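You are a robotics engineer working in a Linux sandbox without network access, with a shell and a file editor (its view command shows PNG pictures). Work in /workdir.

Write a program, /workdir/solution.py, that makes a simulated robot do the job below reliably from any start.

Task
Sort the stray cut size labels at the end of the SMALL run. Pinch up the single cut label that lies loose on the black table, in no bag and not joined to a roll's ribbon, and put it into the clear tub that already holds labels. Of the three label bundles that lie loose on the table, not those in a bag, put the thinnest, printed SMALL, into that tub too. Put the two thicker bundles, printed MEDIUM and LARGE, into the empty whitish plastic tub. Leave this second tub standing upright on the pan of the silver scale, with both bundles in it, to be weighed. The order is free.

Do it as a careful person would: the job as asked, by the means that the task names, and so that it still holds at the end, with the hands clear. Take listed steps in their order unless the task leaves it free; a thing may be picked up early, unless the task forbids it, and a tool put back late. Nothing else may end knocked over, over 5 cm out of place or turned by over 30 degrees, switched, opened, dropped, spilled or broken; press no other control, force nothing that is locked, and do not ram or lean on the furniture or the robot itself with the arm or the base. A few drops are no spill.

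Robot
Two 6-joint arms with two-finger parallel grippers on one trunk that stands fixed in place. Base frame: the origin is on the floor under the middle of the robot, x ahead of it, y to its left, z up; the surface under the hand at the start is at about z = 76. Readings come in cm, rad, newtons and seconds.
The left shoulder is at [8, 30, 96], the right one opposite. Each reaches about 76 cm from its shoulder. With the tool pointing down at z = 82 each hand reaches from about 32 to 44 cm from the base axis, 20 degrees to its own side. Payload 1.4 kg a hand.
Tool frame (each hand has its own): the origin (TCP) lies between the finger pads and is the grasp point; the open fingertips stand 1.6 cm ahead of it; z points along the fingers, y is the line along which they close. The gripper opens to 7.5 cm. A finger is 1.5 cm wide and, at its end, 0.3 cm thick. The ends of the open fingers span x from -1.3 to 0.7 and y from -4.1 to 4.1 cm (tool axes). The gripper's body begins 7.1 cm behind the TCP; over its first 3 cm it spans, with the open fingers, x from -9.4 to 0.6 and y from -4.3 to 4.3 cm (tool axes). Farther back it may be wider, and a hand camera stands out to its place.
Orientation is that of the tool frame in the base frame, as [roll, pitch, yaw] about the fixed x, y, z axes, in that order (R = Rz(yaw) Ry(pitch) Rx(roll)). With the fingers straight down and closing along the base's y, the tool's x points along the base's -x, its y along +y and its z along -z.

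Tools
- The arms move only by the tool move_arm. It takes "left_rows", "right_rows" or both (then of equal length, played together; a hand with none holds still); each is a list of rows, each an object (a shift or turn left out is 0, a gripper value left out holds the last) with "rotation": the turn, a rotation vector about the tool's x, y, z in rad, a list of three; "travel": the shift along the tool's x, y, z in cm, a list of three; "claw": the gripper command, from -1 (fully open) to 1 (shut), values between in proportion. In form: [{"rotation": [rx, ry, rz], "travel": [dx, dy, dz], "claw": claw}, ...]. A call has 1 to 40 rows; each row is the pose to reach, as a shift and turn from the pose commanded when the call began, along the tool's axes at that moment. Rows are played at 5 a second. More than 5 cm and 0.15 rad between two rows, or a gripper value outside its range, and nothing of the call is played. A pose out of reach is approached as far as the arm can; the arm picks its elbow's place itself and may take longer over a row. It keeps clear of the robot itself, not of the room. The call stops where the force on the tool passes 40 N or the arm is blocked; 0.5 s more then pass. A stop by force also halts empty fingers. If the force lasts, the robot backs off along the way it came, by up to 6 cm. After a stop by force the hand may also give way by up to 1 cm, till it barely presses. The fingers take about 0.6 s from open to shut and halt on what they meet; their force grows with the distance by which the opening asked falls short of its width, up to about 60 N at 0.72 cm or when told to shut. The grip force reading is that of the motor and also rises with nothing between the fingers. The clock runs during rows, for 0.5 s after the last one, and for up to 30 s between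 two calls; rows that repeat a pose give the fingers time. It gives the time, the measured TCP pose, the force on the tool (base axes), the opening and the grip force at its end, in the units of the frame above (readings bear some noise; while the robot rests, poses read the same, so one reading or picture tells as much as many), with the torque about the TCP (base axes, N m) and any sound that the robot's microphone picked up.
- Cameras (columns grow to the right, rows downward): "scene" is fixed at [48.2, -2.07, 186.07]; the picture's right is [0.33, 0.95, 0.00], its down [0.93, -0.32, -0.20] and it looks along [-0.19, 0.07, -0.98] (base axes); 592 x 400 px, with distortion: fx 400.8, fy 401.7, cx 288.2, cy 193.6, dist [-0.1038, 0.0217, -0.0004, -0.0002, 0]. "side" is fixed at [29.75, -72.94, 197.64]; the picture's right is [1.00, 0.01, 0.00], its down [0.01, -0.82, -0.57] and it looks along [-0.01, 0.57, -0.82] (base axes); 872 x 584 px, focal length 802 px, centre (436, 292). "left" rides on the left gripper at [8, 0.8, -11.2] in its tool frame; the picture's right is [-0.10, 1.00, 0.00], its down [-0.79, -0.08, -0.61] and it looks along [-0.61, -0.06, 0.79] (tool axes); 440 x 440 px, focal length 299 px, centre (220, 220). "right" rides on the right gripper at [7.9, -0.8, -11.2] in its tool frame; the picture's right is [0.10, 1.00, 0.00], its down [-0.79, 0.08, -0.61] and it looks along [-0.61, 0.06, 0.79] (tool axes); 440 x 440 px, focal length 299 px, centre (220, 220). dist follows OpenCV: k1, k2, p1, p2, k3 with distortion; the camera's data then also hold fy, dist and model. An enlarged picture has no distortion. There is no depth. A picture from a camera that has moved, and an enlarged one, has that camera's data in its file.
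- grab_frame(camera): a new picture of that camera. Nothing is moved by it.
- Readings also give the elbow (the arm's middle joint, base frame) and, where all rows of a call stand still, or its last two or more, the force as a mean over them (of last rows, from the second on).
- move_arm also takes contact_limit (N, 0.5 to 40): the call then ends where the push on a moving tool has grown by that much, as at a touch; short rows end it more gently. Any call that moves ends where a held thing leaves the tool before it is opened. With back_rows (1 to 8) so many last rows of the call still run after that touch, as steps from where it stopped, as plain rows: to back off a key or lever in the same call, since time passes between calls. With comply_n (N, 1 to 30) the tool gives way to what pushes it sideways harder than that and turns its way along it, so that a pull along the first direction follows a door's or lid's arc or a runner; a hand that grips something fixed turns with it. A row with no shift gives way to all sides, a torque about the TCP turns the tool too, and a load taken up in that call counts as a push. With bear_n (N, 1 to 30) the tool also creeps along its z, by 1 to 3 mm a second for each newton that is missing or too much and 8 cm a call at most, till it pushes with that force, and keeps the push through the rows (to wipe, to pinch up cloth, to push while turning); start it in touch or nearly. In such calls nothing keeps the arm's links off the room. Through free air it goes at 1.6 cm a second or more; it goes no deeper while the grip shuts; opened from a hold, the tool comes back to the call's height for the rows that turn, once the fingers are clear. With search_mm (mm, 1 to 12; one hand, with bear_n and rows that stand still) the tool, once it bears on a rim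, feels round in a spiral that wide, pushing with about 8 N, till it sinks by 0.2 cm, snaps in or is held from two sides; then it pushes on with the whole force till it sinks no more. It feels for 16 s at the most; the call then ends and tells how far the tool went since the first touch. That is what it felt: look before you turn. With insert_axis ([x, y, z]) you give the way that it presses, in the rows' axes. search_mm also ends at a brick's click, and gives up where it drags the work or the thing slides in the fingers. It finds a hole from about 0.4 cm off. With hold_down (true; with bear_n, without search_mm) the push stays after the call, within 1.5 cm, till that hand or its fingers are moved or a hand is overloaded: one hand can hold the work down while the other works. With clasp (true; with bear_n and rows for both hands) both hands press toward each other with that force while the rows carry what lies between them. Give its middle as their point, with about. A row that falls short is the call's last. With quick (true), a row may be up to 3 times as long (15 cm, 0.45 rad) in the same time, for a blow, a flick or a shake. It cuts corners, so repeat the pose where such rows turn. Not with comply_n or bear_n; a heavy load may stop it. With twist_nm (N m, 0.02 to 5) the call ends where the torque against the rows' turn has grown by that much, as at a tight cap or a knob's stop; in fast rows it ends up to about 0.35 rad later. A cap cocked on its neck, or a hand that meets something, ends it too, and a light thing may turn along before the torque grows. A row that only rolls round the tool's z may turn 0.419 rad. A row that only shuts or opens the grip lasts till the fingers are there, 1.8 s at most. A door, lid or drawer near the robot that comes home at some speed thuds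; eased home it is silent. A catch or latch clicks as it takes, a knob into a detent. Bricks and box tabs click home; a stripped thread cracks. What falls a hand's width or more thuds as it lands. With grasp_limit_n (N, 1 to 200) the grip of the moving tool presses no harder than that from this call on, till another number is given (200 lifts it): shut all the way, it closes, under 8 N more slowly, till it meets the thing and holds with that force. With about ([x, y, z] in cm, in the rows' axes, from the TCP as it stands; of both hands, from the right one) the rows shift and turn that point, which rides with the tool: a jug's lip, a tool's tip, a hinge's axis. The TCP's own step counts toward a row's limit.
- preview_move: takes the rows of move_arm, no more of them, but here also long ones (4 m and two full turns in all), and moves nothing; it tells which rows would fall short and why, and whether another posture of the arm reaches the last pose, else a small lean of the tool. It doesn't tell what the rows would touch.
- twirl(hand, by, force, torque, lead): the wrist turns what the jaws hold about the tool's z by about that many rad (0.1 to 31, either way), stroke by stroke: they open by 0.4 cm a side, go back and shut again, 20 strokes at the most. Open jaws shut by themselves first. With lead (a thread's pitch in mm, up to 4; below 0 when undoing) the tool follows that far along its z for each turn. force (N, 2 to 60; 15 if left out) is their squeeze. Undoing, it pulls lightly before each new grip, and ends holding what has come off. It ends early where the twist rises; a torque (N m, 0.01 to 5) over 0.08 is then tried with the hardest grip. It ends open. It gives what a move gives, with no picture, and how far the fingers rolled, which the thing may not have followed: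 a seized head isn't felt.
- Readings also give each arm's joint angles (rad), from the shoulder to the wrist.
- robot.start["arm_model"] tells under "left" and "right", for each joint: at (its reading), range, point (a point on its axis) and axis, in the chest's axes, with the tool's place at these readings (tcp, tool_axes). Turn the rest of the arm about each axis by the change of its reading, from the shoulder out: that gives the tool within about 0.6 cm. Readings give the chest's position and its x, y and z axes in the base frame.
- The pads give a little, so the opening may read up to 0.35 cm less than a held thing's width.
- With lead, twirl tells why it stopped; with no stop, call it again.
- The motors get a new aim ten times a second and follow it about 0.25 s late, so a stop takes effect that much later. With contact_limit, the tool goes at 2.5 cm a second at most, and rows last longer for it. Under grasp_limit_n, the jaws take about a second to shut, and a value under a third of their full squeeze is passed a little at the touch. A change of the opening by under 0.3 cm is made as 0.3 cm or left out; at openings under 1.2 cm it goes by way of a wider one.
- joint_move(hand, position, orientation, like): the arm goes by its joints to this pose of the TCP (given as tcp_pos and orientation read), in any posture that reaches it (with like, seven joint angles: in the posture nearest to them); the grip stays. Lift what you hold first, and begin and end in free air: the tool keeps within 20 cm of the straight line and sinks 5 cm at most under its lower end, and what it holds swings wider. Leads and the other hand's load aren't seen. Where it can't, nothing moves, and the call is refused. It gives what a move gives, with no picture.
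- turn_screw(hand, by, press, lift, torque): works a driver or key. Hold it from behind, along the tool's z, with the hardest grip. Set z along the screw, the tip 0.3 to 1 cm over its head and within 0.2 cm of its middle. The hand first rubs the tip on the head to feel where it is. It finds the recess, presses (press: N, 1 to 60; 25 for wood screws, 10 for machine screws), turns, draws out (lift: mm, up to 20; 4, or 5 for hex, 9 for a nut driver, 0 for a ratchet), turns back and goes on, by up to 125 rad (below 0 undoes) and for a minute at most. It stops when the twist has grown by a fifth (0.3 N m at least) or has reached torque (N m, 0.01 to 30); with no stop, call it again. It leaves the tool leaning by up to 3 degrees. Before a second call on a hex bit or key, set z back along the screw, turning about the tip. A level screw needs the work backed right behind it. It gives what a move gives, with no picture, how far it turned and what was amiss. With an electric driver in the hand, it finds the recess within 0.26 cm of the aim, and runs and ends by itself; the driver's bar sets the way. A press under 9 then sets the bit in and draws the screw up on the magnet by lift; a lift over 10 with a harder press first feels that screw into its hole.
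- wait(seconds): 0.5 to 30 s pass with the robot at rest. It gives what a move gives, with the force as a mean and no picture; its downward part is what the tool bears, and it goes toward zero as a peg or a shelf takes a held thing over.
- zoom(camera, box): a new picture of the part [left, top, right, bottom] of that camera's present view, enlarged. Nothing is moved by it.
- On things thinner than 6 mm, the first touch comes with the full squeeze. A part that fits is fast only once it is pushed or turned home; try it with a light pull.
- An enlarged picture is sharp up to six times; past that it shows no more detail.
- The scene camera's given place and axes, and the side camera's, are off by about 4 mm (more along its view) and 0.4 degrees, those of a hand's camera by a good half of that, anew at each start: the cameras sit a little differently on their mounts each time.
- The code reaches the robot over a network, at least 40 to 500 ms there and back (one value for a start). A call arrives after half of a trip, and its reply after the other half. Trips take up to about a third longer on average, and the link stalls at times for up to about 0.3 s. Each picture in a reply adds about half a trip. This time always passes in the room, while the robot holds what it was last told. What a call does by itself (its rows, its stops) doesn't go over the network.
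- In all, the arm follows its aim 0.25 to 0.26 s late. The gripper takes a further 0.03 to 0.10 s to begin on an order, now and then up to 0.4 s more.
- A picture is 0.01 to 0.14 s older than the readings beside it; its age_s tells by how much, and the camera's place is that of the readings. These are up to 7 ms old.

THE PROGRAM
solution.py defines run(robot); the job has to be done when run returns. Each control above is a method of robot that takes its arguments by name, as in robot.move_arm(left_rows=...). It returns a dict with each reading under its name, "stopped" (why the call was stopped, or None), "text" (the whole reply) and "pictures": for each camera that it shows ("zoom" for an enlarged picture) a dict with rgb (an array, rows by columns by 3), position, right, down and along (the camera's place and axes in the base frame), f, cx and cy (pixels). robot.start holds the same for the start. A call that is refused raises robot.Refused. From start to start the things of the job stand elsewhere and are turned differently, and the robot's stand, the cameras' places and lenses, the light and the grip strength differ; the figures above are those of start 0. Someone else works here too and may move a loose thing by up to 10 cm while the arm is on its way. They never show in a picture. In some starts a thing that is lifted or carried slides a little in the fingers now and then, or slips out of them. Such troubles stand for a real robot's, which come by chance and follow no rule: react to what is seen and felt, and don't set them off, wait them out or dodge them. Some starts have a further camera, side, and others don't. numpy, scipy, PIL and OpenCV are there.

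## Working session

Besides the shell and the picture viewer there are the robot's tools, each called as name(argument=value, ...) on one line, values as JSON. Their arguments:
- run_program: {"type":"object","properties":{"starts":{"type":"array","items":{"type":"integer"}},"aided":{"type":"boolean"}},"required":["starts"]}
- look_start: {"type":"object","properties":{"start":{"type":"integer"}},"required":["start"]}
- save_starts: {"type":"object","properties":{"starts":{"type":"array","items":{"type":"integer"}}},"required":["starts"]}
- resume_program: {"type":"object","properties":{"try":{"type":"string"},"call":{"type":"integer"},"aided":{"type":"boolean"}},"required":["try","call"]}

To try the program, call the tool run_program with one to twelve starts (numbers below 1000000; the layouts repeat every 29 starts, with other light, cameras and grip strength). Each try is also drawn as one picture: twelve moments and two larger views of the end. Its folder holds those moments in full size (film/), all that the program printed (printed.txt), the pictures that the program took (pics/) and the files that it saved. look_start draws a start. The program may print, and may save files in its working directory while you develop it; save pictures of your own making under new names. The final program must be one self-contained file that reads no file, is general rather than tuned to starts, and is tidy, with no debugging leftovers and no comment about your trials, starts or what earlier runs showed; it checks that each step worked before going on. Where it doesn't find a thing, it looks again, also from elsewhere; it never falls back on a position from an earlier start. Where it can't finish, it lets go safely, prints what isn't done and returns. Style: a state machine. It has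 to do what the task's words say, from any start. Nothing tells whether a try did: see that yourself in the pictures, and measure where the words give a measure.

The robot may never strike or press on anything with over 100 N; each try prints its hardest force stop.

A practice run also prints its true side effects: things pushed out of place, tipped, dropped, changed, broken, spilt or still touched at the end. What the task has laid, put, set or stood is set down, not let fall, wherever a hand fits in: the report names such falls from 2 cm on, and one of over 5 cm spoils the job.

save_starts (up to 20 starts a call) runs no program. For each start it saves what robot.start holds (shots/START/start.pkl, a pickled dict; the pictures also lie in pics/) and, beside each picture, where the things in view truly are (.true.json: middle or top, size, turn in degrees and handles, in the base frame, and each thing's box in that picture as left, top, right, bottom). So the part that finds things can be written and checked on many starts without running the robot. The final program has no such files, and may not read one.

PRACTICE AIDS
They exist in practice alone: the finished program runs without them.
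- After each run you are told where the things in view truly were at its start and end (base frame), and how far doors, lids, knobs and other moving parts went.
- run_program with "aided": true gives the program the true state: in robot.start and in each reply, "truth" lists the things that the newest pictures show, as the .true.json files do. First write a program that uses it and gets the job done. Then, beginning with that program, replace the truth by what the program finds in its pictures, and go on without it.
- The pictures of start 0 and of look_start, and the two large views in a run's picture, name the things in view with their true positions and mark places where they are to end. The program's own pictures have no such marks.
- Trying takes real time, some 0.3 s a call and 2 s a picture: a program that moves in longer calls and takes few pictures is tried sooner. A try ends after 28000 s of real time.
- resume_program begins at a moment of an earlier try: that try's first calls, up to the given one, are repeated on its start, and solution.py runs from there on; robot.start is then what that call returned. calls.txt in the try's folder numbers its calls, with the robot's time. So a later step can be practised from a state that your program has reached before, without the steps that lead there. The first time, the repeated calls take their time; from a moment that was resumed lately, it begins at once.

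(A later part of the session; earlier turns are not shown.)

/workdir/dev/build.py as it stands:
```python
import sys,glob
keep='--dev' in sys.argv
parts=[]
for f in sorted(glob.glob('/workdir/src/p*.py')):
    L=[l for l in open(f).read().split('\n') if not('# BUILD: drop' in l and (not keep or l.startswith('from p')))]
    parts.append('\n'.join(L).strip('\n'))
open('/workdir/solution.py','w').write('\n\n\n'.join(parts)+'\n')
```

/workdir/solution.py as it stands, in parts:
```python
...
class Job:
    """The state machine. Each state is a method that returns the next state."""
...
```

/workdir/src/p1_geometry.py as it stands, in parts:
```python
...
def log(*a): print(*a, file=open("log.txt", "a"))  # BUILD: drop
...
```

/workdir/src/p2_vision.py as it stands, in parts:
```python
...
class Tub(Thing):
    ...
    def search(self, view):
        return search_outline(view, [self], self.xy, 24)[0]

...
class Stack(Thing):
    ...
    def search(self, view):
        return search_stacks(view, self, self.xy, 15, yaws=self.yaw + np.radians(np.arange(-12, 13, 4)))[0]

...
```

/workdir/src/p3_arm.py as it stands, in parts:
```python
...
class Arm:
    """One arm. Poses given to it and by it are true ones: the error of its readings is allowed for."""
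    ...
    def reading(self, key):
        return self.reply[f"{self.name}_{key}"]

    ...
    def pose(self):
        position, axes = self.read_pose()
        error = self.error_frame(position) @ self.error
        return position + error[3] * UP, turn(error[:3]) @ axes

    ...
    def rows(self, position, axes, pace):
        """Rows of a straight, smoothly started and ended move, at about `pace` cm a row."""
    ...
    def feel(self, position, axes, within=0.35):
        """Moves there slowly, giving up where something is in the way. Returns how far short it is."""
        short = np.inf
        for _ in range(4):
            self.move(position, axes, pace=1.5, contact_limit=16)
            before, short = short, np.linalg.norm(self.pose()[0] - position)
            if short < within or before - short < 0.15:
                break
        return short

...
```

run_program(starts=[18,19,20,21,22,24], aided=true)

```text
start 18: the program ran to its end; ended at 315 s after 222 calls; force stops 0; side effects: none; picture: runs/019_start18/film.png
truly, at the start (base frame, cm): single cut label middle [32.5, -20.0, 76.0], its own corners [[31.4, -16.9, 76.0], [29.2, -19.6, 76.0], [33.6, -23.1, 76.1], [35.8, -20.3, 76.0]], 100% lying open; label tub middle [52.3, -19.2, 81.9], turned -90.0 degrees; bundle of 100 SMALL labels middle [34.0, 11.0, 76.8], turned -90.0 degrees; bundle of 150 MEDIUM labels middle [35.8, 17.9, 77.2], turned 1.0 degrees; spare tub middle [46.1, 31.3, 81.9], turned -95.0 degrees; bundle of 200 LARGE labels middle [34.0, 31.7, 77.6], turned -100.0 degrees; kitchen scale pan top [64.0, 26.8, 77.8], turned 0.0 degrees; fourth label of the ribbon middle [43.1, -25.7, 80.9], its own corners [[41.0, -23.7, 80.1], [40.5, -27.2,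 80.1], [45.3, -27.8, 80.3], [45.8, -24.3, 80.3]], 99% lying open; label roll middle [43.1, -25.7, 78.7], turned -97.0 degrees; third label of the ribbon middle [45.2, -26.0, 77.8], its own corners [[45.8, -24.3, 80.3], [45.4, -27.8, 80.3], [43.2, -27.5, 76.0], [43.7, -24.1, 76.0]], 54% lying open; care label middle [38.1, -34.8, 76.7], its own corners [[35.1, -33.4, 76.6], [35.4, -36.8, 76.6], [41.0, -36.2, 76.4], [40.6, -32.7, 76.3]], 100% lying open; care label middle [41.2, -33.0, 76.2], its own corners [[44.5, -33.6, 76.0], [43.3, -30.4, 76.1], [38.0, -32.2, 76.1], [39.2, -35.5, 76.2]], 100% lying open; size label middle [41.1, -34.8, 76.5], its own corners [[38.0, -33.4, 77.1], [38.4, -36.9, 76.8], [44.1, -36.2, 76.5], [43.7, -32.7, 76.6]], 100% lying open; brand label middle [44.5, -34.2, 76.9], its own corners [[42.5, -36.9, 76.8], [45.9, -37.1, 77.0], [46.3, -31.5, 76.5], [42.8, -31.3, 76.3]], 100% lying open; brand label middle [44.2, -33.8, 76.7], its own corners [[43.4, -30.5, 76.3], [41.0, -33.0, 76.4], [44.9, -37.0, 76.8], [47.4, -34.5, 77.0]], 100% lying open; brand label middle [39.3, -34.7, 76.1], its own corners [[38.5, -37.9, 76.1], [41.8, -36.9, 76.0], [40.2, -31.5, 76.1], [36.9, -32.5, 76.1]], 100% lying open
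truly, at the end (base frame, cm): single cut label middle [51.6, -19.6, 76.7], its own corners [[51.7, -17.5, 76.8], [49.7, -20.3, 76.5], [50.6, -21.2, 76.6], [53.8, -19.9, 76.8]], 76% lying open; label tub middle [52.4, -19.2, 81.9], turned -90.0 degrees; bundle of 100 SMALL labels middle [51.6, -19.4, 77.5], turned -77.0 degrees; bundle of 150 MEDIUM labels middle [63.4, 27.1, 79.4], turned 96.0 degrees; spare tub middle [64.2, 27.2, 83.7], turned -93.0 degrees; bundle of 200 LARGE labels middle [64.9, 27.4, 82.2], turned -81.0 degrees; kitchen scale pan top [64.0, 26.8, 77.8], turned 0.0 degrees; concrete weight middle [43.2, 61.1, 78.6], turned -90.0 degrees; care label middle [41.8, -42.0, 76.2], its own corners [[42.6, -45.2, 76.3], [45.1, -42.7, 76.3], [41.1, -38.7, 76.0], [38.6, -41.2, 76.1]], 100% lying open; brand label middle [38.9, -37.9, 76.1], its own corners [[38.4, -34.6, 76.0], [35.7, -36.9, 76.1], [39.4, -41.1, 76.1], [42.0, -38.9, 76.1]], 100% lying open; care label middle [38.1, -34.8, 76.7], its own corners [[35.1, -33.4, 76.6], [35.4, -36.8, 76.6], [41.0, -36.2, 76.4], [40.6, -32.7, 76.3]], 100% lying open; size label middle [40.0, -36.7, 76.8], its own corners [[39.2, -39.8, 76.7], [42.5, -38.7, 76.4], [40.8, -33.4, 77.2], [37.5, -34.5, 77.4]], 100% lying open; care label middle [43.9, -43.2, 76.2], its own corners [[46.5, -45.2, 76.0], [46.9, -41.8, 76.1], [41.3, -41.0, 76.0], [40.9, -44.6, 76.2]], 100% lying open; size label middle [38.0, -34.9, 76.3], its own corners [[34.8, -34.2, 76.7], [35.9, -37.5, 76.5], [41.3, -35.6, 76.3], [40.1, -32.3, 76.2]], 100% lying open; care label middle [40.3, -37.3, 76.2], its own corners [[38.2, -34.7, 76.2], [37.0, -38.0, 76.2], [42.3, -39.9, 76.2], [43.5, -36.6, 76.2]], 100% lying open; care label middle [42.6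, -38.6, 76.4], its own corners [[45.4, -40.3, 76.4], [45.3, -36.8, 76.6], [39.7, -37.0, 76.3], [39.8, -40.5, 76.1]], 100% lying open
truly, parts that move: kitchen scale tare button slides from 0 (shut) to 2 (open) mm: -0 at the start, -0 to -0 on the way, -0 at the end; top thread box lid turns from 0 (shut) to 150 (open) degrees: -0 at the start, -0 to -0 on the way, -0 at the end
LARGE: the item is not where it was
Done.

start 19: the program ran to its end; ended at 323 s after 232 calls; force stops 0; side effects: none; picture: runs/019_start19/film.png
truly, at the start (base frame, cm): single cut label middle [32.5, -25.0, 76.0], its own corners [[31.4, -21.9, 76.0], [29.2, -24.6, 76.0], [33.6, -28.1, 76.1], [35.8, -25.3, 76.0]], 100% lying open; label tub middle [52.3, -24.2, 81.9], turned -90.0 degrees; bundle of 100 SMALL labels middle [32.5, 9.2, 76.8], turned 154.0 degrees; bundle of 150 MEDIUM labels middle [34.2, 17.1, 77.2], turned -91.0 degrees; spare tub middle [47.0, 17.0, 81.9], turned -90.0 degrees; bundle of 200 LARGE labels middle [46.4, 28.8, 77.6], turned -130.0 degrees; kitchen scale pan top [64.0, 21.8, 77.8], turned 0.0 degrees; fourth label of the ribbon middle [43.1, -30.7, 80.9], its own corners [[41.0, -28.7, 80.1], [40.5, -32.2, 80.1], [45.3, -32.8, 80.3], [45.8, -29.3, 80.3]], 99% lying open; label roll middle [43.1, -30.7, 78.7], turned -97.0 degrees; third label of the ribbon middle [45.2, -31.0, 77.8], its own corners [[45.8, -29.3, 80.3], [45.4, -32.8, 80.3], [43.2, -32.5, 76.0], [43.7, -29.1, 76.0]], 54% lying open; second label of the ribbon middle [40.6, -30.4, 76.0], its own corners [[43.6, -29.1, 76.0], [43.2, -32.5, 76.0], [37.6, -31.8, 76.0], [38.1, -28.4, 76.0]], 100% lying open; end label of the ribbon middle [35.0,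 -29.7, 76.0], its own corners [[38.0, -28.4, 76.0], [37.6, -31.8, 76.0], [32.0, -31.1, 76.0], [32.4, -27.7, 76.0]], 100% lying open; care label middle [41.2, -38.0, 76.2], its own corners [[44.5, -38.6, 76.0], [43.3, -35.4, 76.1], [38.0, -37.2, 76.1], [39.2, -40.5, 76.2]], 100% lying open; brand label middle [45.1, -36.6, 76.1], its own corners [[48.3, -37.3, 76.1], [47.2, -34.0, 76.1], [41.8, -35.8, 76.2], [43.0, -39.1, 76.2]], 100% lying open; care label middle [38.1, -39.8, 76.7], its own corners [[35.1, -38.4, 76.6], [35.4, -41.8, 76.6], [41.0, -41.2, 76.4], [40.6, -37.7, 76.3]], 100% lying open; brand label middle [44.2, -38.8, 76.7], its own corners [[43.4, -35.5, 76.3], [41.0, -38.0, 76.4], [44.9, -42.0, 76.8], [47.4, -39.5, 77.0]], 100% lying open
truly, at the end (base frame, cm): single cut label middle [52.1, -24.9, 76.7], its own corners [[52.8, -21.8, 76.8], [49.6, -23.0, 76.6], [51.3, -27.7, 76.9], [54.6, -26.8, 76.9]], 100% lying open; label tub middle [52.5, -24.1, 81.9], turned -89.0 degrees; bundle of 100 SMALL labels middle [52.7, -23.8, 77.5], turned 96.0 degrees; bundle of 150 MEDIUM labels middle [62.9, 21.5, 79.4], turned -103.0 degrees; spare tub middle [64.2, 21.5, 83.7], turned -86.0 degrees; bundle of 200 LARGE labels middle [67.6, 20.5, 79.9], turned -173.0 degrees; kitchen scale pan top [64.0, 21.8, 77.8], turned 0.0 degrees; concrete weight middle [43.2, 56.1, 78.6], turned -90.0 degrees; brand label middle [38.9, -42.9, 76.1], its own corners [[38.4, -39.6, 76.0], [35.7, -41.9, 76.1], [39.4, -46.1, 76.1], [42.0, -43.9, 76.1]], 100% lying open; care label middle [38.1, -39.8, 76.7], its own corners [[35.1, -38.4, 76.6], [35.4, -41.8, 76.6], [41.0, -41.2, 76.4], [40.6, -37.7, 76.3]], 100% lying open; size label middle [38.0, -39.9, 76.3], its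 own corners [[34.8, -39.2, 76.7], [35.9, -42.5, 76.5], [41.3, -40.6, 76.3], [40.1, -37.3, 76.2]], 100% lying open; care label middle [41.8, -47.0, 76.2], its own corners [[42.6, -50.2, 76.3], [45.1, -47.7, 76.3], [41.1, -43.7, 76.0], [38.6, -46.2, 76.1]], 100% lying open; size label middle [40.0, -41.7, 76.8], its own corners [[39.2, -44.8, 76.7], [42.5, -43.7, 76.4], [40.8, -38.4, 77.2], [37.5, -39.5, 77.4]], 100% lying open; care label middle [40.3, -42.3, 76.2], its own corners [[38.2, -39.7, 76.2], [37.0, -43.0, 76.2], [42.3, -44.9, 76.2], [43.5, -41.6, 76.2]], 100% lying open; care label middle [43.9, -48.2, 76.2], its own corners [[46.5, -50.2, 76.0], [46.9, -46.8, 76.1], [41.3, -46.0, 76.0], [40.9, -49.6, 76.2]], 100% lying open; care label middle [42.6, -43.6, 76.4], its own corners [[45.4, -45.3, 76.4], [45.3, -41.8, 76.6], [39.7, -42.0, 76.3], [39.8, -45.5, 76.1]], 100% lying open
truly, parts that move: kitchen scale tare button slides from 0 (shut) to 2 (open) mm: -0 at the start, -0 to -0 on the way, -0 at the end; top thread box lid turns from 0 (shut) to 150 (open) degrees: -0 at the start, -0 to -0 on the way, -0 at the end
Done.

start 20: the program ran to its end; ended at 407 s after 266 calls; force stops 0; side effects: none; picture: runs/019_start20/film.png
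truly, at the start (base frame, cm): single cut label middle [32.5, -25.0, 76.0], its own corners [[31.4, -21.9, 76.0], [29.2, -24.6, 76.0], [33.6, -28.1, 76.1], [35.8, -25.3, 76.0]], 100% lying open; label tub middle [52.3, -24.2, 81.9], turned -90.0 degrees; bundle of 100 SMALL labels middle [33.8, 6.9, 76.8], turned 161.0 degrees; bundle of 150 MEDIUM labels middle [34.0, 14.0, 77.2], turned -90.0 degrees; spare tub middle [46.2, 27.8, 81.9], turned -174.0 degrees; bundle of 200 LARGE labels middle [31.6, 26.3, 77.6], turned 149.0 degrees; kitchen scale pan top [64.0, 21.8, 77.8], turned 0.0 degrees; fourth label of the ribbon middle [43.1, -30.7, 80.9], its own corners [[41.0, -28.7, 80.1], [40.5, -32.2, 80.1], [45.3, -32.8, 80.3], [45.8, -29.3, 80.3]], 99% lying open; label roll middle [43.1, -30.7, 78.7], turned -97.0 degrees; third label of the ribbon middle [45.2, -31.0, 77.8], its own corners [[45.8, -29.3, 80.3], [45.4, -32.8, 80.3], [43.2, -32.5, 76.0], [43.7, -29.1, 76.0]], 54% lying open; second label of the ribbon middle [40.6, -30.4, 76.0], its own corners [[43.6, -29.1, 76.0], [43.2, -32.5, 76.0], [37.6, -31.8, 76.0], [38.1, -28.4, 76.0]], 100% lying open; end label of the ribbon middle [35.0, -29.7, 76.0], its own corners [[38.0, -28.4, 76.0], [37.6, -31.8, 76.0], [32.0, -31.1, 76.0], [32.4, -27.7, 76.0]], 100% lying open; care label middle [41.2, -38.0, 76.2], its own corners [[44.5, -38.6, 76.0], [43.3, -35.4, 76.1], [38.0, -37.2, 76.1], [39.2, -40.5, 76.2]], 100% lying open; brand label middle [45.1, -36.6, 76.1], its own corners [[48.3, -37.3, 76.1], [47.2, -34.0, 76.1], [41.8, -35.8, 76.2], [43.0, -39.1, 76.2]], 100% lying open; care label middle [38.1, -39.8, 76.7], its own corners [[35.1, -38.4, 76.6], [35.4, -41.8, 76.6], [41.0, -41.2, 76.4], [40.6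, -37.7, 76.3]], 100% lying open; brand label middle [44.2, -38.8, 76.7], its own corners [[43.4, -35.5, 76.3], [41.0, -38.0, 76.4], [44.9, -42.0, 76.8], [47.4, -39.5, 77.0]], 100% lying open
truly, at the end (base frame, cm): single cut label middle [53.2, -24.6, 77.4], its own corners [[54.3, -22.3, 77.1], [51.0, -23.4, 76.9], [52.3, -27.2, 76.6], [55.6, -26.1, 76.8]], 96% lying open; label tub middle [52.9, -24.2, 81.9], turned -87.0 degrees; bundle of 100 SMALL labels middle [33.8, 6.9, 76.8], turned 161.0 degrees; bundle of 150 MEDIUM labels middle [64.5, 21.5, 82.6], turned -96.0 degrees; spare tub middle [64.2, 21.7, 83.7], turned -177.0 degrees; bundle of 200 LARGE labels middle [63.3, 21.9, 79.8], turned -95.0 degrees; kitchen scale pan top [64.0, 21.8, 77.8], turned 0.0 degrees; brand label middle [38.9, -42.9, 76.1], its own corners [[38.4, -39.6, 76.0], [35.7, -41.9, 76.1], [39.4, -46.1, 76.1], [42.0, -43.9, 76.1]], 100% lying open; care label middle [38.1, -39.8, 76.7], its own corners [[35.1, -38.4, 76.6], [35.4, -41.8, 76.6], [41.0, -41.2, 76.4], [40.6, -37.7, 76.3]], 100% lying open; concrete weight middle [43.2, 56.1, 78.6], turned -90.0 degrees; size label middle [38.0, -39.9, 76.3], its own corners [[34.8, -39.2, 76.7], [35.9, -42.5, 76.5], [41.3, -40.6, 76.3], [40.1, -37.3, 76.2]], 100% lying open; size label middle [40.0, -41.7, 76.8], its own corners [[39.2, -44.8, 76.7], [42.5, -43.7, 76.4], [40.8, -38.4, 77.2], [37.5, -39.5, 77.4]], 100% lying open; care label middle [41.8, -47.0, 76.2], its own corners [[42.6, -50.2, 76.3], [45.1, -47.7, 76.3], [41.1, -43.7, 76.0], [38.6, -46.2, 76.1]], 100% lying open; care label middle [40.3, -42.3, 76.2], its own corners [[38.2, -39.7, 76.2], [37.0, -43.0, 76.2], [42.3, -44.9, 76.2], [43.5, -41.6, 76.2]], 100%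 lying open; brand label middle [39.3, -39.7, 76.1], its own corners [[38.5, -42.9, 76.1], [41.8, -41.9, 76.0], [40.2, -36.5, 76.1], [36.9, -37.5, 76.1]], 100% lying open; care label middle [42.6, -43.6, 76.4], its own corners [[45.4, -45.3, 76.4], [45.3, -41.8, 76.6], [39.7, -42.0, 76.3], [39.8, -45.5, 76.1]], 100% lying open
truly, parts that move: kitchen scale tare button slides from 0 (shut) to 2 (open) mm: -0 at the start, -0 to -0 on the way, -0 at the end; top thread box lid turns from 0 (shut) to 150 (open) degrees: -0 at the start, -0 to -0 on the way, -0 at the end
SMALL: the fingers met something
SMALL: the fingers met something
SMALL: the fingers met something
SMALL: the fingers met something
SMALL: the fingers met something
SMALL: the fingers met something
Not done: the SMALL is not at the label tub.

start 21: the program ran to its end; ended at 272 s after 191 calls; force stops 0; side effects: none; picture: runs/019_start21/film.png
truly, at the start (base frame, cm): single cut label middle [32.5, -20.0, 76.0], its own corners [[31.4, -16.9, 76.0], [29.2, -19.6, 76.0], [33.6, -23.1, 76.1], [35.8, -20.3, 76.0]], 100% lying open; label tub middle [52.3, -19.2, 81.9], turned -90.0 degrees; bundle of 100 SMALL labels middle [32.9, 12.7, 76.8], turned 124.0 degrees; bundle of 150 MEDIUM labels middle [32.4, 28.4, 77.2], turned 16.0 degrees; spare tub middle [47.0, 22.0, 81.9], turned -90.0 degrees; bundle of 200 LARGE labels middle [39.6, 34.2, 77.6], turned -118.0 degrees; kitchen scale pan top [64.0, 26.8, 77.8], turned 0.0 degrees; fourth label of the ribbon middle [43.1, -25.7, 80.9], its own corners [[41.0, -23.7, 80.1], [40.5, -27.2, 80.1], [45.3, -27.8, 80.3], [45.8, -24.3, 80.3]], 99% lying open; label roll middle [43.1, -25.7, 78.7], turned -97.0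 degrees; third label of the ribbon middle [45.2, -26.0, 77.8], its own corners [[45.8, -24.3, 80.3], [45.4, -27.8, 80.3], [43.2, -27.5, 76.0], [43.7, -24.1, 76.0]], 54% lying open; care label middle [41.2, -33.0, 76.2], its own corners [[44.5, -33.6, 76.0], [43.3, -30.4, 76.1], [38.0, -32.2, 76.1], [39.2, -35.5, 76.2]], 100% lying open; care label middle [38.1, -34.8, 76.7], its own corners [[35.1, -33.4, 76.6], [35.4, -36.8, 76.6], [41.0, -36.2, 76.4], [40.6, -32.7, 76.3]], 100% lying open; size label middle [41.1, -34.8, 76.5], its own corners [[38.0, -33.4, 77.1], [38.4, -36.9, 76.8], [44.1, -36.2, 76.5], [43.7, -32.7, 76.6]], 100% lying open; second label of the ribbon middle [40.6, -25.4, 76.0], its own corners [[43.6, -24.1, 76.0], [43.2, -27.5, 76.0], [37.6, -26.8, 76.0], [38.1, -23.4, 76.0]], 100% lying open; brand label middle [44.5, -34.2, 76.9], its own corners [[42.5, -36.9, 76.8], [45.9, -37.1, 77.0], [46.3, -31.5, 76.5], [42.8, -31.3, 76.3]], 100% lying open; brand label middle [44.2, -33.8, 76.7], its own corners [[43.4, -30.5, 76.3], [41.0, -33.0, 76.4], [44.9, -37.0, 76.8], [47.4, -34.5, 77.0]], 100% lying open
truly, at the end (base frame, cm): single cut label middle [53.2, -20.7, 76.8], its own corners [[53.7, -17.6, 76.8], [50.5, -19.0, 76.6], [52.6, -23.5, 77.0], [55.8, -22.3, 77.4]], 100% lying open; label tub middle [52.6, -19.2, 81.9], turned -91.0 degrees; bundle of 100 SMALL labels middle [51.7, -19.5, 77.5], turned 106.0 degrees; bundle of 150 MEDIUM labels middle [64.0, 26.3, 82.6], turned 73.0 degrees; spare tub middle [64.3, 26.4, 83.7], turned -94.0 degrees; bundle of 200 LARGE labels middle [64.2, 26.3, 79.8], turned -109.0 degrees; kitchen scale pan top [64.0, 26.8, 77.8], turned 0.0 degrees; concrete weight middle [43.2, 61.1, 78.6],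 turned -90.0 degrees; brand label middle [38.9, -37.9, 76.1], its own corners [[38.4, -34.6, 76.0], [35.7, -36.9, 76.1], [39.4, -41.1, 76.1], [42.0, -38.9, 76.1]], 100% lying open; care label middle [41.8, -42.0, 76.2], its own corners [[42.6, -45.2, 76.3], [45.1, -42.7, 76.3], [41.1, -38.7, 76.0], [38.6, -41.2, 76.1]], 100% lying open; care label middle [38.1, -34.8, 76.7], its own corners [[35.1, -33.4, 76.6], [35.4, -36.8, 76.6], [41.0, -36.2, 76.4], [40.6, -32.7, 76.3]], 100% lying open; size label middle [40.0, -36.7, 76.8], its own corners [[39.2, -39.8, 76.7], [42.5, -38.7, 76.4], [40.8, -33.4, 77.2], [37.5, -34.5, 77.4]], 100% lying open; care label middle [43.9, -43.2, 76.2], its own corners [[46.5, -45.2, 76.0], [46.9, -41.8, 76.1], [41.3, -41.0, 76.0], [40.9, -44.6, 76.2]], 100% lying open; care label middle [42.6, -38.6, 76.4], its own corners [[45.4, -40.3, 76.4], [45.3, -36.8, 76.6], [39.7, -37.0, 76.3], [39.8, -40.5, 76.1]], 100% lying open; care label middle [44.1, -40.0, 76.4], its own corners [[41.8, -42.4, 76.5], [45.2, -43.1, 76.5], [46.4, -37.6, 76.6], [43.0, -36.9, 76.4]], 100% lying open; size label middle [41.1, -34.8, 76.5], its own corners [[38.0, -33.4, 77.1], [38.4, -36.9, 76.8], [44.1, -36.2, 76.5], [43.7, -32.7, 76.6]], 100% lying open
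truly, parts that move: kitchen scale tare button slides from 0 (shut) to 2 (open) mm: -0 at the start, -0 to -0 on the way, -0 at the end; top thread box lid turns from 0 (shut) to 150 (open) degrees: -0 at the start, -0 to -0 on the way, -0 at the end
MEDIUM: the item is not where it was
Done.

start 22: the program ran to its end; ended at 267 s after 180 calls; force stops 0; side effects: none; picture: runs/019_start22/film.png
truly, at the start (base frame, cm): single cut label middle [32.5, -25.0, 76.0], its own corners [[31.4, -21.9, 76.0], [29.2, -24.6, 76.0], [33.6, -28.1, 76.1], [35.8, -25.3, 76.0]], 100% lying open; label tub middle [52.3, -24.2, 81.9], turned -90.0 degrees; bundle of 100 SMALL labels middle [34.2, 13.6, 76.8], turned -117.0 degrees; bundle of 150 MEDIUM labels middle [33.5, 23.6, 77.2], turned 63.0 degrees; spare tub middle [47.0, 17.0, 81.9], turned -90.0 degrees; bundle of 200 LARGE labels middle [39.1, 31.2, 77.6], turned 83.0 degrees; kitchen scale pan top [64.0, 21.8, 77.8], turned 0.0 degrees; fourth label of the ribbon middle [43.1, -30.7, 80.9], its own corners [[41.0, -28.7, 80.1], [40.5, -32.2, 80.1], [45.3, -32.8, 80.3], [45.8, -29.3, 80.3]], 99% lying open; label roll middle [43.1, -30.7, 78.7], turned -97.0 degrees; third label of the ribbon middle [45.2, -31.0, 77.8], its own corners [[45.8, -29.3, 80.3], [45.4, -32.8, 80.3], [43.2, -32.5, 76.0], [43.7, -29.1, 76.0]], 54% lying open; second label of the ribbon middle [40.6, -30.4, 76.0], its own corners [[43.6, -29.1, 76.0], [43.2, -32.5, 76.0], [37.6, -31.8, 76.0], [38.1, -28.4, 76.0]], 100% lying open; end label of the ribbon middle [35.0, -29.7, 76.0], its own corners [[38.0, -28.4, 76.0], [37.6, -31.8, 76.0], [32.0, -31.1, 76.0], [32.4, -27.7, 76.0]], 100% lying open; care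 label middle [41.2, -38.0, 76.2], its own corners [[44.5, -38.6, 76.0], [43.3, -35.4, 76.1], [38.0, -37.2, 76.1], [39.2, -40.5, 76.2]], 100% lying open; brand label middle [45.1, -36.6, 76.1], its own corners [[48.3, -37.3, 76.1], [47.2, -34.0, 76.1], [41.8, -35.8, 76.2], [43.0, -39.1, 76.2]], 100% lying open; care label middle [38.1, -39.8, 76.7], its own corners [[35.1, -38.4, 76.6], [35.4, -41.8, 76.6], [41.0, -41.2, 76.4], [40.6, -37.7, 76.3]], 100% lying open; brand label middle [44.2, -38.8, 76.7], its own corners [[43.4, -35.5, 76.3], [41.0, -38.0, 76.4], [44.9, -42.0, 76.8], [47.4, -39.5, 77.0]], 100% lying open
truly, at the end (base frame, cm): single cut label middle [52.8, -24.7, 76.8], its own corners [[53.3, -21.5, 76.8], [50.2, -22.9, 76.6], [52.3, -27.8, 77.3], [55.5, -26.4, 77.5]], 100% lying open; label tub middle [53.2, -23.6, 81.9], turned -83.0 degrees; bundle of 100 SMALL labels middle [52.2, -23.6, 77.5], turned -80.0 degrees; bundle of 150 MEDIUM labels middle [63.8, 20.4, 82.6], turned 70.0 degrees; spare tub middle [63.5, 21.0, 83.7], turned -94.0 degrees; bundle of 200 LARGE labels middle [64.0, 20.3, 79.8], turned 70.0 degrees; kitchen scale pan top [64.0, 21.8, 77.8], turned 0.0 degrees; concrete weight middle [43.2, 56.1, 78.6], turned -90.0 degrees; brand label middle [38.9, -42.9, 76.1], its own corners [[38.4, -39.6, 76.0], [35.7, -41.9, 76.1], [39.4, -46.1, 76.1], [42.0, -43.9, 76.1]], 100% lying open; care label middle [38.1, -39.8, 76.7], its own corners [[35.1, -38.4, 76.6], [35.4, -41.8, 76.6], [41.0, -41.2, 76.4], [40.6, -37.7, 76.3]], 100% lying open; size label middle [38.0, -39.9, 76.3], its own corners [[34.8, -39.2, 76.7], [35.9, -42.5, 76.5], [41.3, -40.6, 76.3], [40.1, -37.3, 76.2]], 100% lying open; care label middle [41.8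, -47.0, 76.2], its own corners [[42.6, -50.2, 76.3], [45.1, -47.7, 76.3], [41.1, -43.7, 76.0], [38.6, -46.2, 76.1]], 100% lying open; size label middle [40.0, -41.7, 76.8], its own corners [[39.2, -44.8, 76.7], [42.5, -43.7, 76.4], [40.8, -38.4, 77.2], [37.5, -39.5, 77.4]], 100% lying open; care label middle [40.3, -42.3, 76.2], its own corners [[38.2, -39.7, 76.2], [37.0, -43.0, 76.2], [42.3, -44.9, 76.2], [43.5, -41.6, 76.2]], 100% lying open; care label middle [43.9, -48.2, 76.2], its own corners [[46.5, -50.2, 76.0], [46.9, -46.8, 76.1], [41.3, -46.0, 76.0], [40.9, -49.6, 76.2]], 100% lying open; care label middle [42.6, -43.6, 76.4], its own corners [[45.4, -45.3, 76.4], [45.3, -41.8, 76.6], [39.7, -42.0, 76.3], [39.8, -45.5, 76.1]], 100% lying open
truly, parts that move: kitchen scale tare button slides from 0 (shut) to 2 (open) mm: -0 at the start, -0 to -0 on the way, -0 at the end; top thread box lid turns from 0 (shut) to 150 (open) degrees: -0 at the start, -0 to -0 on the way, -0 at the end
Done.

start 24: the program ran to its end; ended at 306 s after 192 calls; force stops 0; side effects: none; picture: runs/019_start24/film.png
truly, at the start (base frame, cm): single cut label middle [32.5, -20.0, 76.0], its own corners [[31.4, -16.9, 76.0], [29.2, -19.6, 76.0], [33.6, -23.1, 76.1], [35.8, -20.3, 76.0]], 100% lying open; label tub middle [52.3, -19.2, 81.9], turned -90.0 degrees; bundle of 100 SMALL labels middle [33.2, 11.7, 76.8], turned -19.0 degrees; bundle of 150 MEDIUM labels middle [32.6, 19.5, 77.2], turned 138.0 degrees; spare tub middle [47.0, 22.0, 81.9], turned -90.0 degrees; bundle of 200 LARGE labels middle [37.6, 36.2, 77.6], turned 47.0 degrees; kitchen scale pan top [64.0, 26.8, 77.8], turned 0.0 degrees; fourth label of the ribbon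 middle [43.1, -25.7, 80.9], its own corners [[41.0, -23.7, 80.1], [40.5, -27.2, 80.1], [45.3, -27.8, 80.3], [45.8, -24.3, 80.3]], 99% lying open; label roll middle [43.1, -25.7, 78.7], turned -97.0 degrees; third label of the ribbon middle [45.2, -26.0, 77.8], its own corners [[45.8, -24.3, 80.3], [45.4, -27.8, 80.3], [43.2, -27.5, 76.0], [43.7, -24.1, 76.0]], 54% lying open; care label middle [41.2, -33.0, 76.2], its own corners [[44.5, -33.6, 76.0], [43.3, -30.4, 76.1], [38.0, -32.2, 76.1], [39.2, -35.5, 76.2]], 100% lying open; care label middle [38.1, -34.8, 76.7], its own corners [[35.1, -33.4, 76.6], [35.4, -36.8, 76.6], [41.0, -36.2, 76.4], [40.6, -32.7, 76.3]], 100% lying open; size label middle [41.1, -34.8, 76.5], its own corners [[38.0, -33.4, 77.1], [38.4, -36.9, 76.8], [44.1, -36.2, 76.5], [43.7, -32.7, 76.6]], 100% lying open; brand label middle [44.5, -34.2, 76.9], its own corners [[42.5, -36.9, 76.8], [45.9, -37.1, 77.0], [46.3, -31.5, 76.5], [42.8, -31.3, 76.3]], 100% lying open; brand label middle [44.2, -33.8, 76.7], its own corners [[43.4, -30.5, 76.3], [41.0, -33.0, 76.4], [44.9, -37.0, 76.8], [47.4, -34.5, 77.0]], 100% lying open; second label of the ribbon middle [40.6, -25.4, 76.0], its own corners [[43.6, -24.1, 76.0], [43.2, -27.5, 76.0], [37.6, -26.8, 76.0], [38.1, -23.4, 76.0]], 100% lying open
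truly, at the end (base frame, cm): single cut label middle [52.8, -19.9, 76.7], its own corners [[53.9, -16.9, 76.9], [50.5, -17.7, 76.7], [51.7, -22.8, 76.5], [55.1, -22.1, 76.9]], 100% lying open; label tub middle [52.6, -19.3, 81.9], turned -92.0 degrees; bundle of 100 SMALL labels middle [52.5, -19.6, 77.5], turned -76.0 degrees; bundle of 150 MEDIUM labels middle [64.5, 27.5, 82.6], turned 92.0 degrees; spare tub middle [65.0, 27.0, 83.7], turned -81.0 degrees; bundle of 200 LARGE labels middle [64.0, 27.1, 79.8], turned 88.0 degrees; kitchen scale pan top [64.0, 26.8, 77.8], turned 0.0 degrees; concrete weight middle [43.2, 61.1, 78.6], turned -90.0 degrees; brand label middle [38.9, -37.9, 76.1], its own corners [[38.4, -34.6, 76.0], [35.7, -36.9, 76.1], [39.4, -41.1, 76.1], [42.0, -38.9, 76.1]], 100% lying open; care label middle [41.8, -42.0, 76.2], its own corners [[42.6, -45.2, 76.3], [45.1, -42.7, 76.3], [41.1, -38.7, 76.0], [38.6, -41.2, 76.1]], 100% lying open; care label middle [38.1, -34.8, 76.7], its own corners [[35.1, -33.4, 76.6], [35.4, -36.8, 76.6], [41.0, -36.2, 76.4], [40.6, -32.7, 76.3]], 100% lying open; size label middle [40.0, -36.7, 76.8], its own corners [[39.2, -39.8, 76.7], [42.5, -38.7, 76.4], [40.8, -33.4, 77.2], [37.5, -34.5, 77.4]], 100% lying open; care label middle [43.9, -43.2, 76.2], its own corners [[46.5, -45.2, 76.0], [46.9, -41.8, 76.1], [41.3, -41.0, 76.0], [40.9, -44.6, 76.2]], 100% lying open; care label middle [42.6, -38.6, 76.4], its own corners [[45.4, -40.3, 76.4], [45.3, -36.8, 76.6], [39.7, -37.0, 76.3], [39.8, -40.5, 76.1]], 100% lying open; care label middle [44.1, -40.0, 76.4], its own corners [[41.8, -42.4, 76.5], [45.2, -43.1, 76.5], [46.4, -37.6, 76.6], [43.0, -36.9, 76.4]], 100% lying open; size label middle [41.1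, -34.8, 76.5], its own corners [[38.0, -33.4, 77.1], [38.4, -36.9, 76.8], [44.1, -36.2, 76.5], [43.7, -32.7, 76.6]], 100% lying open
truly, parts that move: kitchen scale tare button slides from 0 (shut) to 2 (open) mm: -0 at the start, -0 to -0 on the way, -0 at the end; top thread box lid turns from 0 (shut) to 150 (open) degrees: -0 at the start, -0 to -0 on the way, -0 at the end
MEDIUM: the item is not where it was
Done.
```

```bash
cd /workdir && grep -v "^     T" runs/019_start20/log.txt | awk '/prepare SMALL/{n++} n>=1&&n<=2' | cut -c1-200 | head -50; grep -h "^     T" runs/019_start20/log.txt | tail -1
```

```text
prepare SMALL 141.6 10
grasp_bundle SMALL 141.6 10
  grasp 2.3 [3.14 0.   0.   1.   6.4 ]
  sight Stack [33.33, 8.32, 4.33] n 2 s 0.97 [-0.7  0.1] 0.49 [33.5  6.2 94.5]
  sight Stack [33.16, 8.07, 4.33] n 1 s 1.00 [-1.1  0.1] 0.45 [33.   7.4 82.2]
  sight Stack [33.35, 8.01, 4.33] n 1 s 1.00 [-1.3  0.1] 0.42 [32.8  7.1 78.5]
SETBACK SMALL the fingers met something
recover SMALL 160.8 10
survey SMALL 164.8 10
  stack SMALL [33.6  7.1] m 0.95 0.92 s 0.78 SMALL [0.81 0.28 0.29] red 0.41 dark 1.00
  stack MEDIUM [33.7 14.2] m 0.91 0.93 s 1.00 MEDIUM [0.52 0.79 0.3 ] red 0.41 dark 1.00
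choose SMALL 170.3 11
prepare SMALL 170.3 12
  sight Tub [53.34, -24.05, 0.0] n 76 s 0.83 [-1.8  0.9] 0.28 [ 48.5 -24.8  95.3]
grasp_bundle SMALL 176.7 13
  grasp 2.3 [3.14 0.   0.   1.   6.4 ]
  sight Stack [33.54, 7.9, 4.33] n 1 s 0.99 [-1.9 -0.6] 0.49 [33.5  6.2 94.3]
  sight Stack [33.25, 8.05, 4.33] n 1 s 1.00 [-2.  -0.7] 0.49 [33.3  6.9 82.6]
  sight Stack [33.2, 8.16, 4.33] n 1 s 1.00 [-2.1 -0.7] 0.44 [33.   7.2 78.7]
SETBACK SMALL the fingers met something
recover SMALL 190.6 13
survey SMALL 194.7 13
  stack SMALL [33.6  7.1] m 0.95 0.92 s 0.78 SMALL [0.81 0.28 0.29] red 0.41 dark 1.00
  stack MEDIUM [33.7 14.2] m 0.91 0.93 s 1.00 MEDIUM [0.52 0.79 0.3 ] red 0.42 dark 1.00
choose SMALL 200.2 15
prepare MEDIUM 200.2 15
grasp_bundle MEDIUM 200.2 15
  grasp 1.76 [ 0.    0.17  0.   -1.    5.3 ]
  sight Stack [33.96, 13.12, -0.08] n 2 s 1.00 [-1.3  1.7] 0.13 [29.5 14.5 94.3]
  sight Stack [34.42, 13.48, -0.07] n 1 s 1.00 [-1.2  1.3] 0.11 [32.1 13.2 82.9]
  sight Stack [34.44, 13.64, -0.07] n 1 s 1.00 [-1.1  1. ] 0.06 [33.  13.7 79.4]
  gripped 3.4 [33.64 13.56 76.31]
deposit MEDIUM 220.4 16
  entry [-0.8  0.  -6.3] [ 0.29 -0.02 -0.96] fall 0.36
  sight Tub [46.51, 27.56, 0.0] n 2 s 0.77 [-1.8  1.3] 0.02 [41.3 28.  95.6]
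  sight Tub [46.6, 27.8, 0.0] n 2 s 0.87 [-1.8  0.9] -0.0 [46.6 27.6 90.5]
  sight Tub [46.54, 27.95, 0.0] n 2 s 0.74 [-1.9  0.8] 0.03 [46.7 27.7 85.6]
  down 0.2 [46.71 28.03 80.16] [-0.8, 0.5, 0.9] 3.4
  empty? 0.0
survey MEDIUM 239.5 16
  stack SMALL [33.6  7.1] m 0.96 0.93 s 0.82 SMALL [0.81 0.28 0.29] red 0.42 dark 1.00
choose MEDIUM 245.2 17
prepare spare tub 245.2 17
lift_tub spare tub 245.2 17
  carry [3.93 1.   0.45 0.  ]
  sight Tub [46.49, 27.38, 0.0] n 1 s 0.98 [-2.2  2.2] -0.04 [42.6 30.9 95.2]
  sight Tub [47.19, 27.13, 0.0] n 2 s 0.77 [-1.8  2.5] -0.08 [42.6 21.7 90.5]
  sight Tub [47.16, 27.13, 0.0] n 2 s 0.77 [-1.8  2.3] -0.04 [43.  21.6 88.8]
  rim gripped 0.3 [42.88 21.66 85.05]
stand_tub spare tub 266.0 18
     T single cu[53.2,-24.6,77.4] label tub[52.9,-24.2,81.9] 100 SMALL[33.8,6.9,76.8] 150 MEDIU[64.5,21.5,82.6] spare tub[64.2,21.7,83.7] 200 LARGE[63.3,21.9,79.8]
```

```bash
cd /workdir && python3 - <<'E'
import re,glob
for d in sorted(glob.glob('runs/019_*')):
    print('==',d); last=None; prev=[]
    for l in open(d+'/log.txt'):
        if l.startswith('     T'):
            m=re.search(r'label tub(\[.*?\])',l)
            if m and m.group(1)!=last:
                if last: print('   tub',last,'->',m.group(1),'| after:',' / '.join(p[:95] for p in prev[-2:]))
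                last=m.group(1)
        else:
            prev.append(l.strip())
            if l.startswith('  entry') or l.startswith('  down') or l.startswith('  spot'): print(l.rstrip()[:110])
E
```

```text
== runs/019_start18
  entry [-0.8 -0.2 -7.4] [ 0.33  0.08 -0.94] fall 1.64
  down 0.04 [ 52.56 -19.38  78.98] [0.2, -0.3, 1.8] 0.17
   tub [52.3,-19.2,81.9] -> [52.4,-19.2,81.9] | after: down 0.04 [ 52.56 -19.38  78.98] [0.2, -0.3, 1.8] 0.17 / empty? 0.0
  entry [-1.3 -0.1 -7.4] [ 0.34  0.02 -0.94] fall 2.32
  spot [36.1 18.5 77.9]
  entry [-1.3 -0.1 -7.4] [ 0.34  0.02 -0.94] fall 2.14
  down 0.22 [45.58 31.32 78.96] [-0.2, -0.4, 1.8] 3.4
  entry [-1.3 -0.3 -7.4] [ 0.33  0.08 -0.94] fall 1.76
  down 0.1 [ 52.17 -19.45  79.03] [1.9, 0.5, 1.3] 3.4
  entry [-0.8 -0.1 -6.4] [ 0.34  0.02 -0.94] fall 0.19
  down 0.29 [45.88 31.44 80.27] [-5.3, -0.1, 3.9] 3.46
== runs/019_start19
  entry [-0.8 -0.1 -7.4] [ 0.34  0.04 -0.94] fall 1.64
  down 0.11 [ 52.5  -23.85  79.  ] [-0.4, -0.5, 1.1] 0.17
   tub [52.3,-24.2,81.9] -> [52.6,-24.1,81.9] | after: down 0.11 [ 52.5  -23.85  79.  ] [-0.4, -0.5, 1.1] 0.17 / empty? 0.0
  entry [-1.3  0.4 -7.4] [ 0.33 -0.1  -0.94] fall 2.12
  spot [37.5 36.5 78. ]
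  entry [-1.3  0.4 -7.4] [ 0.33 -0.1  -0.94] fall 2.19
  down 0.19 [46.39 16.66 78.98] [0.5, 0.2, 1.7] 3.4
  entry [ 0.1  0.  -5.6] [ 0.39  0.05 -0.92] fall 4.07
  spot [ 36.5 -22.5  77.6]
  entry [-1.3 -0.2 -7.4] [ 0.34  0.04 -0.94] fall 2.17
  down 0.19 [ 52.1  -23.68  79.02] [-0.1, -1.0, 1.1] 3.4
   tub [52.6,-24.1,81.9] -> [52.5,-24.1,81.9] | after: down 0.19 [ 52.1  -23.68  79.02] [-0.1, -1.0, 1.1] 3.4 / empty? 0.0
  entry [ 0.1 -0.  -5.6] [ 0.37 -0.12 -0.92] fall 0.99
  down 0.13 [48.09 16.03 80.77] [-4.0, 0.8, 2.1] 5.5
== runs/019_start20
  entry [-0.8 -0.1 -7.4] [ 0.34  0.05 -0.94] fall 1.64
  down 0.44 [ 53.23 -23.88  79.22] [0.8, -0.2, 2.2] 0.13
   tub [52.3,-24.2,81.9] -> [52.4,-24.1,82.0] | after: sight Tub [52.83, -23.93, -0.0] n 2 s 0.81 [-0.9 -0.2] 0.31 [ 52.8 -24.   85.5] / down 0.44 [ 53.23 -23.88  79.22] [0.8, -0.2, 2.2] 0.13
   tub [52.4,-24.1,82.0] -> [52.9,-24.2,81.9] | after: down 0.44 [ 53.23 -23.88  79.22] [0.8, -0.2, 2.2] 0.13 / empty? 0.0
  entry [-1.3  0.1 -7.4] [ 0.34 -0.02 -0.94] fall 1.49
  down 0.06 [46.   27.93 79.05] [0.0, -0.6, 2.2] 3.42
  entry [-0.8  0.  -6.3] [ 0.29 -0.02 -0.96] fall 0.36
  down 0.2 [46.71 28.03 80.16] [-0.8, 0.5, 0.9] 3.4
== runs/019_start21
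  entry [-0.8 -0.2 -7.4] [ 0.33  0.08 -0.94] fall 1.64
  down 0.4 [ 52.78 -19.19  79.31] [2.1, 0.9, 1.5] 0.18
   tub [52.3,-19.2,81.9] -> [52.6,-19.1,81.9] | after: down 0.4 [ 52.78 -19.19  79.31] [2.1, 0.9, 1.5] 0.18 / empty? 0.0
  entry [-1.3 -0.3 -7.4] [ 0.33  0.08 -0.94] fall 1.83
  down 0.19 [ 52.2  -18.95  79.1 ] [1.6, 0.2, 1.5] 3.4
   tub [52.6,-19.1,81.9] -> [52.6,-19.2,81.9] | after: down 0.19 [ 52.2  -18.95  79.1 ] [1.6, 0.2, 1.5] 3.4 / empty? 0.0
  entry [-1.3  0.3 -7.4] [ 0.33 -0.07 -0.94] fall 1.53
  down 0.09 [46.83 21.93 79.02] [0.0, -0.1, 1.4] 3.4
  entry [-0.7  0.1 -5.3] [ 0.24 -0.05 -0.97] fall 0.58
  down 0.32 [47.39 21.84 81.26] [-2.7, -0.6, 2.7] 3.42
== runs/019_start22
  entry [-0.8 -0.1 -7.4] [ 0.34  0.05 -0.94] fall 1.64
  down 0.26 [ 52.27 -24.06  78.8 ] [-1.9, -0.4, 0.3] 0.16
   tub [52.3,-24.2,81.9] -> [53.0,-23.8,81.9] | after: down 0.26 [ 52.27 -24.06  78.8 ] [-1.9, -0.4, 0.3] 0.16 / empty? 0.0
  entry [ 0.4 -0.1 -7.7] [ 0.46 -0.15 -0.87] fall 1.24
  down 0.18 [48.52 15.71 78.66] [0.3, -0.7, 1.9] 3.45
  entry [-0.7  0.2 -6.2] [ 0.28 -0.09 -0.96] fall 0.36
  down 0.21 [47.31 16.12 80.16] [0.8, -1.2, 1.0] 3.4
  entry [-1.3 -0.2 -7.4] [ 0.34  0.05 -0.94] fall 1.57
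  down 0.19 [ 52.43 -23.72  78.87] [-6.2, -1.9, 2.6] 3.45
   tub [53.0,-23.8,81.9] -> [53.2,-23.6,81.9] | after: down 0.19 [ 52.43 -23.72  78.87] [-6.2, -1.9, 2.6] 3.45 / empty? 0.0
== runs/019_start24
  entry [-0.8 -0.2 -7.4] [ 0.33  0.08 -0.94] fall 1.64
  down 0.05 [ 52.45 -18.94  78.96] [-1.6, -0.6, 1.2] 0.14
   tub [52.3,-19.2,81.9] -> [52.5,-19.2,81.9] | after: down 0.05 [ 52.45 -18.94  78.96] [-1.6, -0.6, 1.2] 0.14 / empty? 0.0
  entry [-1.3  0.3 -7.4] [ 0.34 -0.07 -0.94] fall 1.56
  down 0.15 [46.76 21.63 79.1 ] [-0.8, -0.1, 2.4] 3.42
  entry [-1.3 -0.3 -7.4] [ 0.33  0.08 -0.94] fall 1.88
  down 0.16 [ 52.22 -19.28  79.16] [-1.6, -0.3, 1.0] 3.49
   tub [52.5,-19.2,81.9] -> [52.6,-19.3,81.9] | after: down 0.16 [ 52.22 -19.28  79.16] [-1.6, -0.3, 1.0] 3.49 / empty? 0.0
  entry [-0.7  0.1 -4.5] [ 0.24 -0.05 -0.97] fall 1.16
  down 0.38 [47.52 21.28 82.17] [0.4, 0.0, 3.4] 3.53
```

```bash
cd /workdir && python3 - <<'E'
def sub(p,a,b,n=1):
    s=open(p).read(); assert a in s,(p,a); open(p,'w').write(s.replace(a,b,n))
sub('src/p3_arm.py',"            if short < within or before - short < 0.15:\n","            if short > within: log('   feel', (self.pose()[0] - position).round(2), self.reading('ft_force'), self.reading('joint angles'), self.reply['text'][:0])  # BUILD: drop\n            if short < within or before - short < 0.15:\n")
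E
cat > dev/x_only.py <<'E'

class X(Job):
    def survey(self):
        if self.attempts['SMALL'] >= 1: return None
        r = Job.survey(self); self.todo = {'SMALL'}; return r
_play = Arm.play
def play(self, rows, **o):
    r = _play(self, rows, **o)
    if 'contact_limit' in o: log('X', rows[-1], self.reply['text'])
    return r
Arm.play = play
def run(robot):
    X(robot).run()
E
python3 dev/build.py --dev; cat dev/x_only.py >> solution.py
```

```text
(no output)
```

run_program(starts=[20], aided=true)

```text
start 20: the program ran to its end; ended at 32 s after 24 calls; force stops 0; side effects: none; picture: runs/020_start20/film.png
truly, at the start (base frame, cm): single cut label middle [32.5, -25.0, 76.0], its own corners [[31.4, -21.9, 76.0], [29.2, -24.6, 76.0], [33.6, -28.1, 76.1], [35.8, -25.3, 76.0]], 100% lying open; label tub middle [52.3, -24.2, 81.9], turned -90.0 degrees; bundle of 100 SMALL labels middle [33.8, 6.9, 76.8], turned 161.0 degrees; bundle of 150 MEDIUM labels middle [34.0, 14.0, 77.2], turned -90.0 degrees; spare tub middle [46.2, 27.8, 81.9], turned -174.0 degrees; bundle of 200 LARGE labels middle [31.6, 26.3, 77.6], turned 149.0 degrees; kitchen scale pan top [64.0, 21.8, 77.8], turned 0.0 degrees; fourth label of the ribbon middle [43.1, -30.7, 80.9], its own corners [[41.0, -28.7, 80.1], [40.5, -32.2, 80.1], [45.3, -32.8, 80.3], [45.8, -29.3, 80.3]], 99% lying open; label roll middle [43.1, -30.7, 78.7], turned -97.0 degrees; third label of the ribbon middle [45.2, -31.0, 77.8], its own corners [[45.8, -29.3, 80.3], [45.4, -32.8, 80.3], [43.2, -32.5, 76.0], [43.7, -29.1, 76.0]], 54% lying open; second label of the ribbon middle [40.6, -30.4, 76.0], its own corners [[43.6, -29.1, 76.0], [43.2, -32.5, 76.0], [37.6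, -31.8, 76.0], [38.1, -28.4, 76.0]], 100% lying open; end label of the ribbon middle [35.0, -29.7, 76.0], its own corners [[38.0, -28.4, 76.0], [37.6, -31.8, 76.0], [32.0, -31.1, 76.0], [32.4, -27.7, 76.0]], 100% lying open; care label middle [41.2, -38.0, 76.2], its own corners [[44.5, -38.6, 76.0], [43.3, -35.4, 76.1], [38.0, -37.2, 76.1], [39.2, -40.5, 76.2]], 100% lying open; brand label middle [45.1, -36.6, 76.1], its own corners [[48.3, -37.3, 76.1], [47.2, -34.0, 76.1], [41.8, -35.8, 76.2], [43.0, -39.1, 76.2]], 100% lying open; care label middle [38.1, -39.8, 76.7], its own corners [[35.1, -38.4, 76.6], [35.4, -41.8, 76.6], [41.0, -41.2, 76.4], [40.6, -37.7, 76.3]], 100% lying open; brand label middle [44.2, -38.8, 76.7], its own corners [[43.4, -35.5, 76.3], [41.0, -38.0, 76.4], [44.9, -42.0, 76.8], [47.4, -39.5, 77.0]], 100% lying open
truly, at the end (base frame, cm): single cut label middle [32.5, -25.0, 76.0], its own corners [[31.4, -21.9, 76.0], [29.2, -24.6, 76.0], [33.6, -28.1, 76.1], [35.8, -25.3, 76.0]], 100% lying open; label tub middle [52.3, -24.2, 81.9], turned -90.0 degrees; bundle of 100 SMALL labels middle [32.1, 4.4, 76.8], turned 159.0 degrees; bundle of 150 MEDIUM labels middle [34.0, 14.0, 77.2], turned -90.0 degrees; spare tub middle [46.2, 27.8, 81.9], turned -174.0 degrees; bundle of 200 LARGE labels middle [31.6, 26.3, 77.6], turned 149.0 degrees; kitchen scale pan top [64.0, 21.8, 77.8], turned 0.0 degrees; tied label rolls middle [31.7, -6.3, 81.6], turned -90.0 degrees; ribbon end of the tied rolls middle [32.5, -11.1, 83.7], its own corners [[37.2, -7.5, 82.7], [27.2, -9.4, 80.8], [26.7, -8.9, 84.2], [37.2, -7.5, 86.2]], 53% lying open; care label middle [44.6, 1.3, 77.4], its own corners [[47.6, 2.4, 78.1], [45.1, 4.6, 77.3], [41.6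, 0.2, 76.7], [44.1, -2.0, 77.5]], 100% lying open; care label middle [45.6, 0.4, 78.1], its own corners [[42.7, -1.1, 77.5], [45.5, -2.9, 78.4], [48.5, 1.8, 78.6], [45.7, 3.7, 77.8]], 100% lying open; care label middle [44.9, -0.5, 77.9], its own corners [[44.2, 2.7, 77.5], [41.9, 0.2, 76.8], [45.6, -3.7, 78.4], [48.0, -1.2, 79.0]], 100% lying open; size label middle [44.4, -2.3, 78.1], its own corners [[41.5, -1.0, 77.1], [42.0, -4.5, 77.6], [47.3, -3.5, 79.0], [46.8, -0.1, 78.6]], 100% lying open; size label middle [43.3, -1.6, 76.9], its own corners [[40.6, -3.3, 76.0], [43.6, -4.9, 76.8], [46.0, 0.1, 77.8], [43.0, 1.7, 76.8]], 100% lying open; size label middle [46.8, 1.1, 78.2], its own corners [[43.9, 2.5, 77.3], [44.3, -1.0, 77.8], [49.7, -0.3, 79.0], [49.3, 3.2, 78.7]], 100% lying open; care label middle [47.2, 1.6, 78.0], its own corners [[50.3, 2.8, 78.5], [47.5, 4.9, 77.8], [44.1, 0.5, 77.6], [46.8, -1.6, 78.3]], 100% lying open
SMALL: the item is not where it was
```

```bash
cd /workdir && grep -v "^     T" runs/020_start20/log.txt | awk '/grasp_bundle/{n++} n>=1' | cut -c1-900 | head -30
```

```text
grasp_bundle SMALL 17.8 4
  grasp 2.3 [3.14 0.   0.   1.   6.4 ]
  sight Stack [33.5, 7.9, 4.33] n 1 s 0.99 [-2.  -0.5] 0.53 [33.5  6.3 94.5]
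  sight Stack [33.28, 8.01, 4.33] n 1 s 1.00 [-2.1 -0.5] 0.49 [33.3  6.9 82.4]
  sight Stack [31.31, 5.66, 4.3] n 2 s 0.86 [-2.  -0.4] 0.43 [32.9  7.2 78.6]
SETBACK SMALL the item is not where it was
recover SMALL 29.5 4
survey SMALL 32.3 4
```

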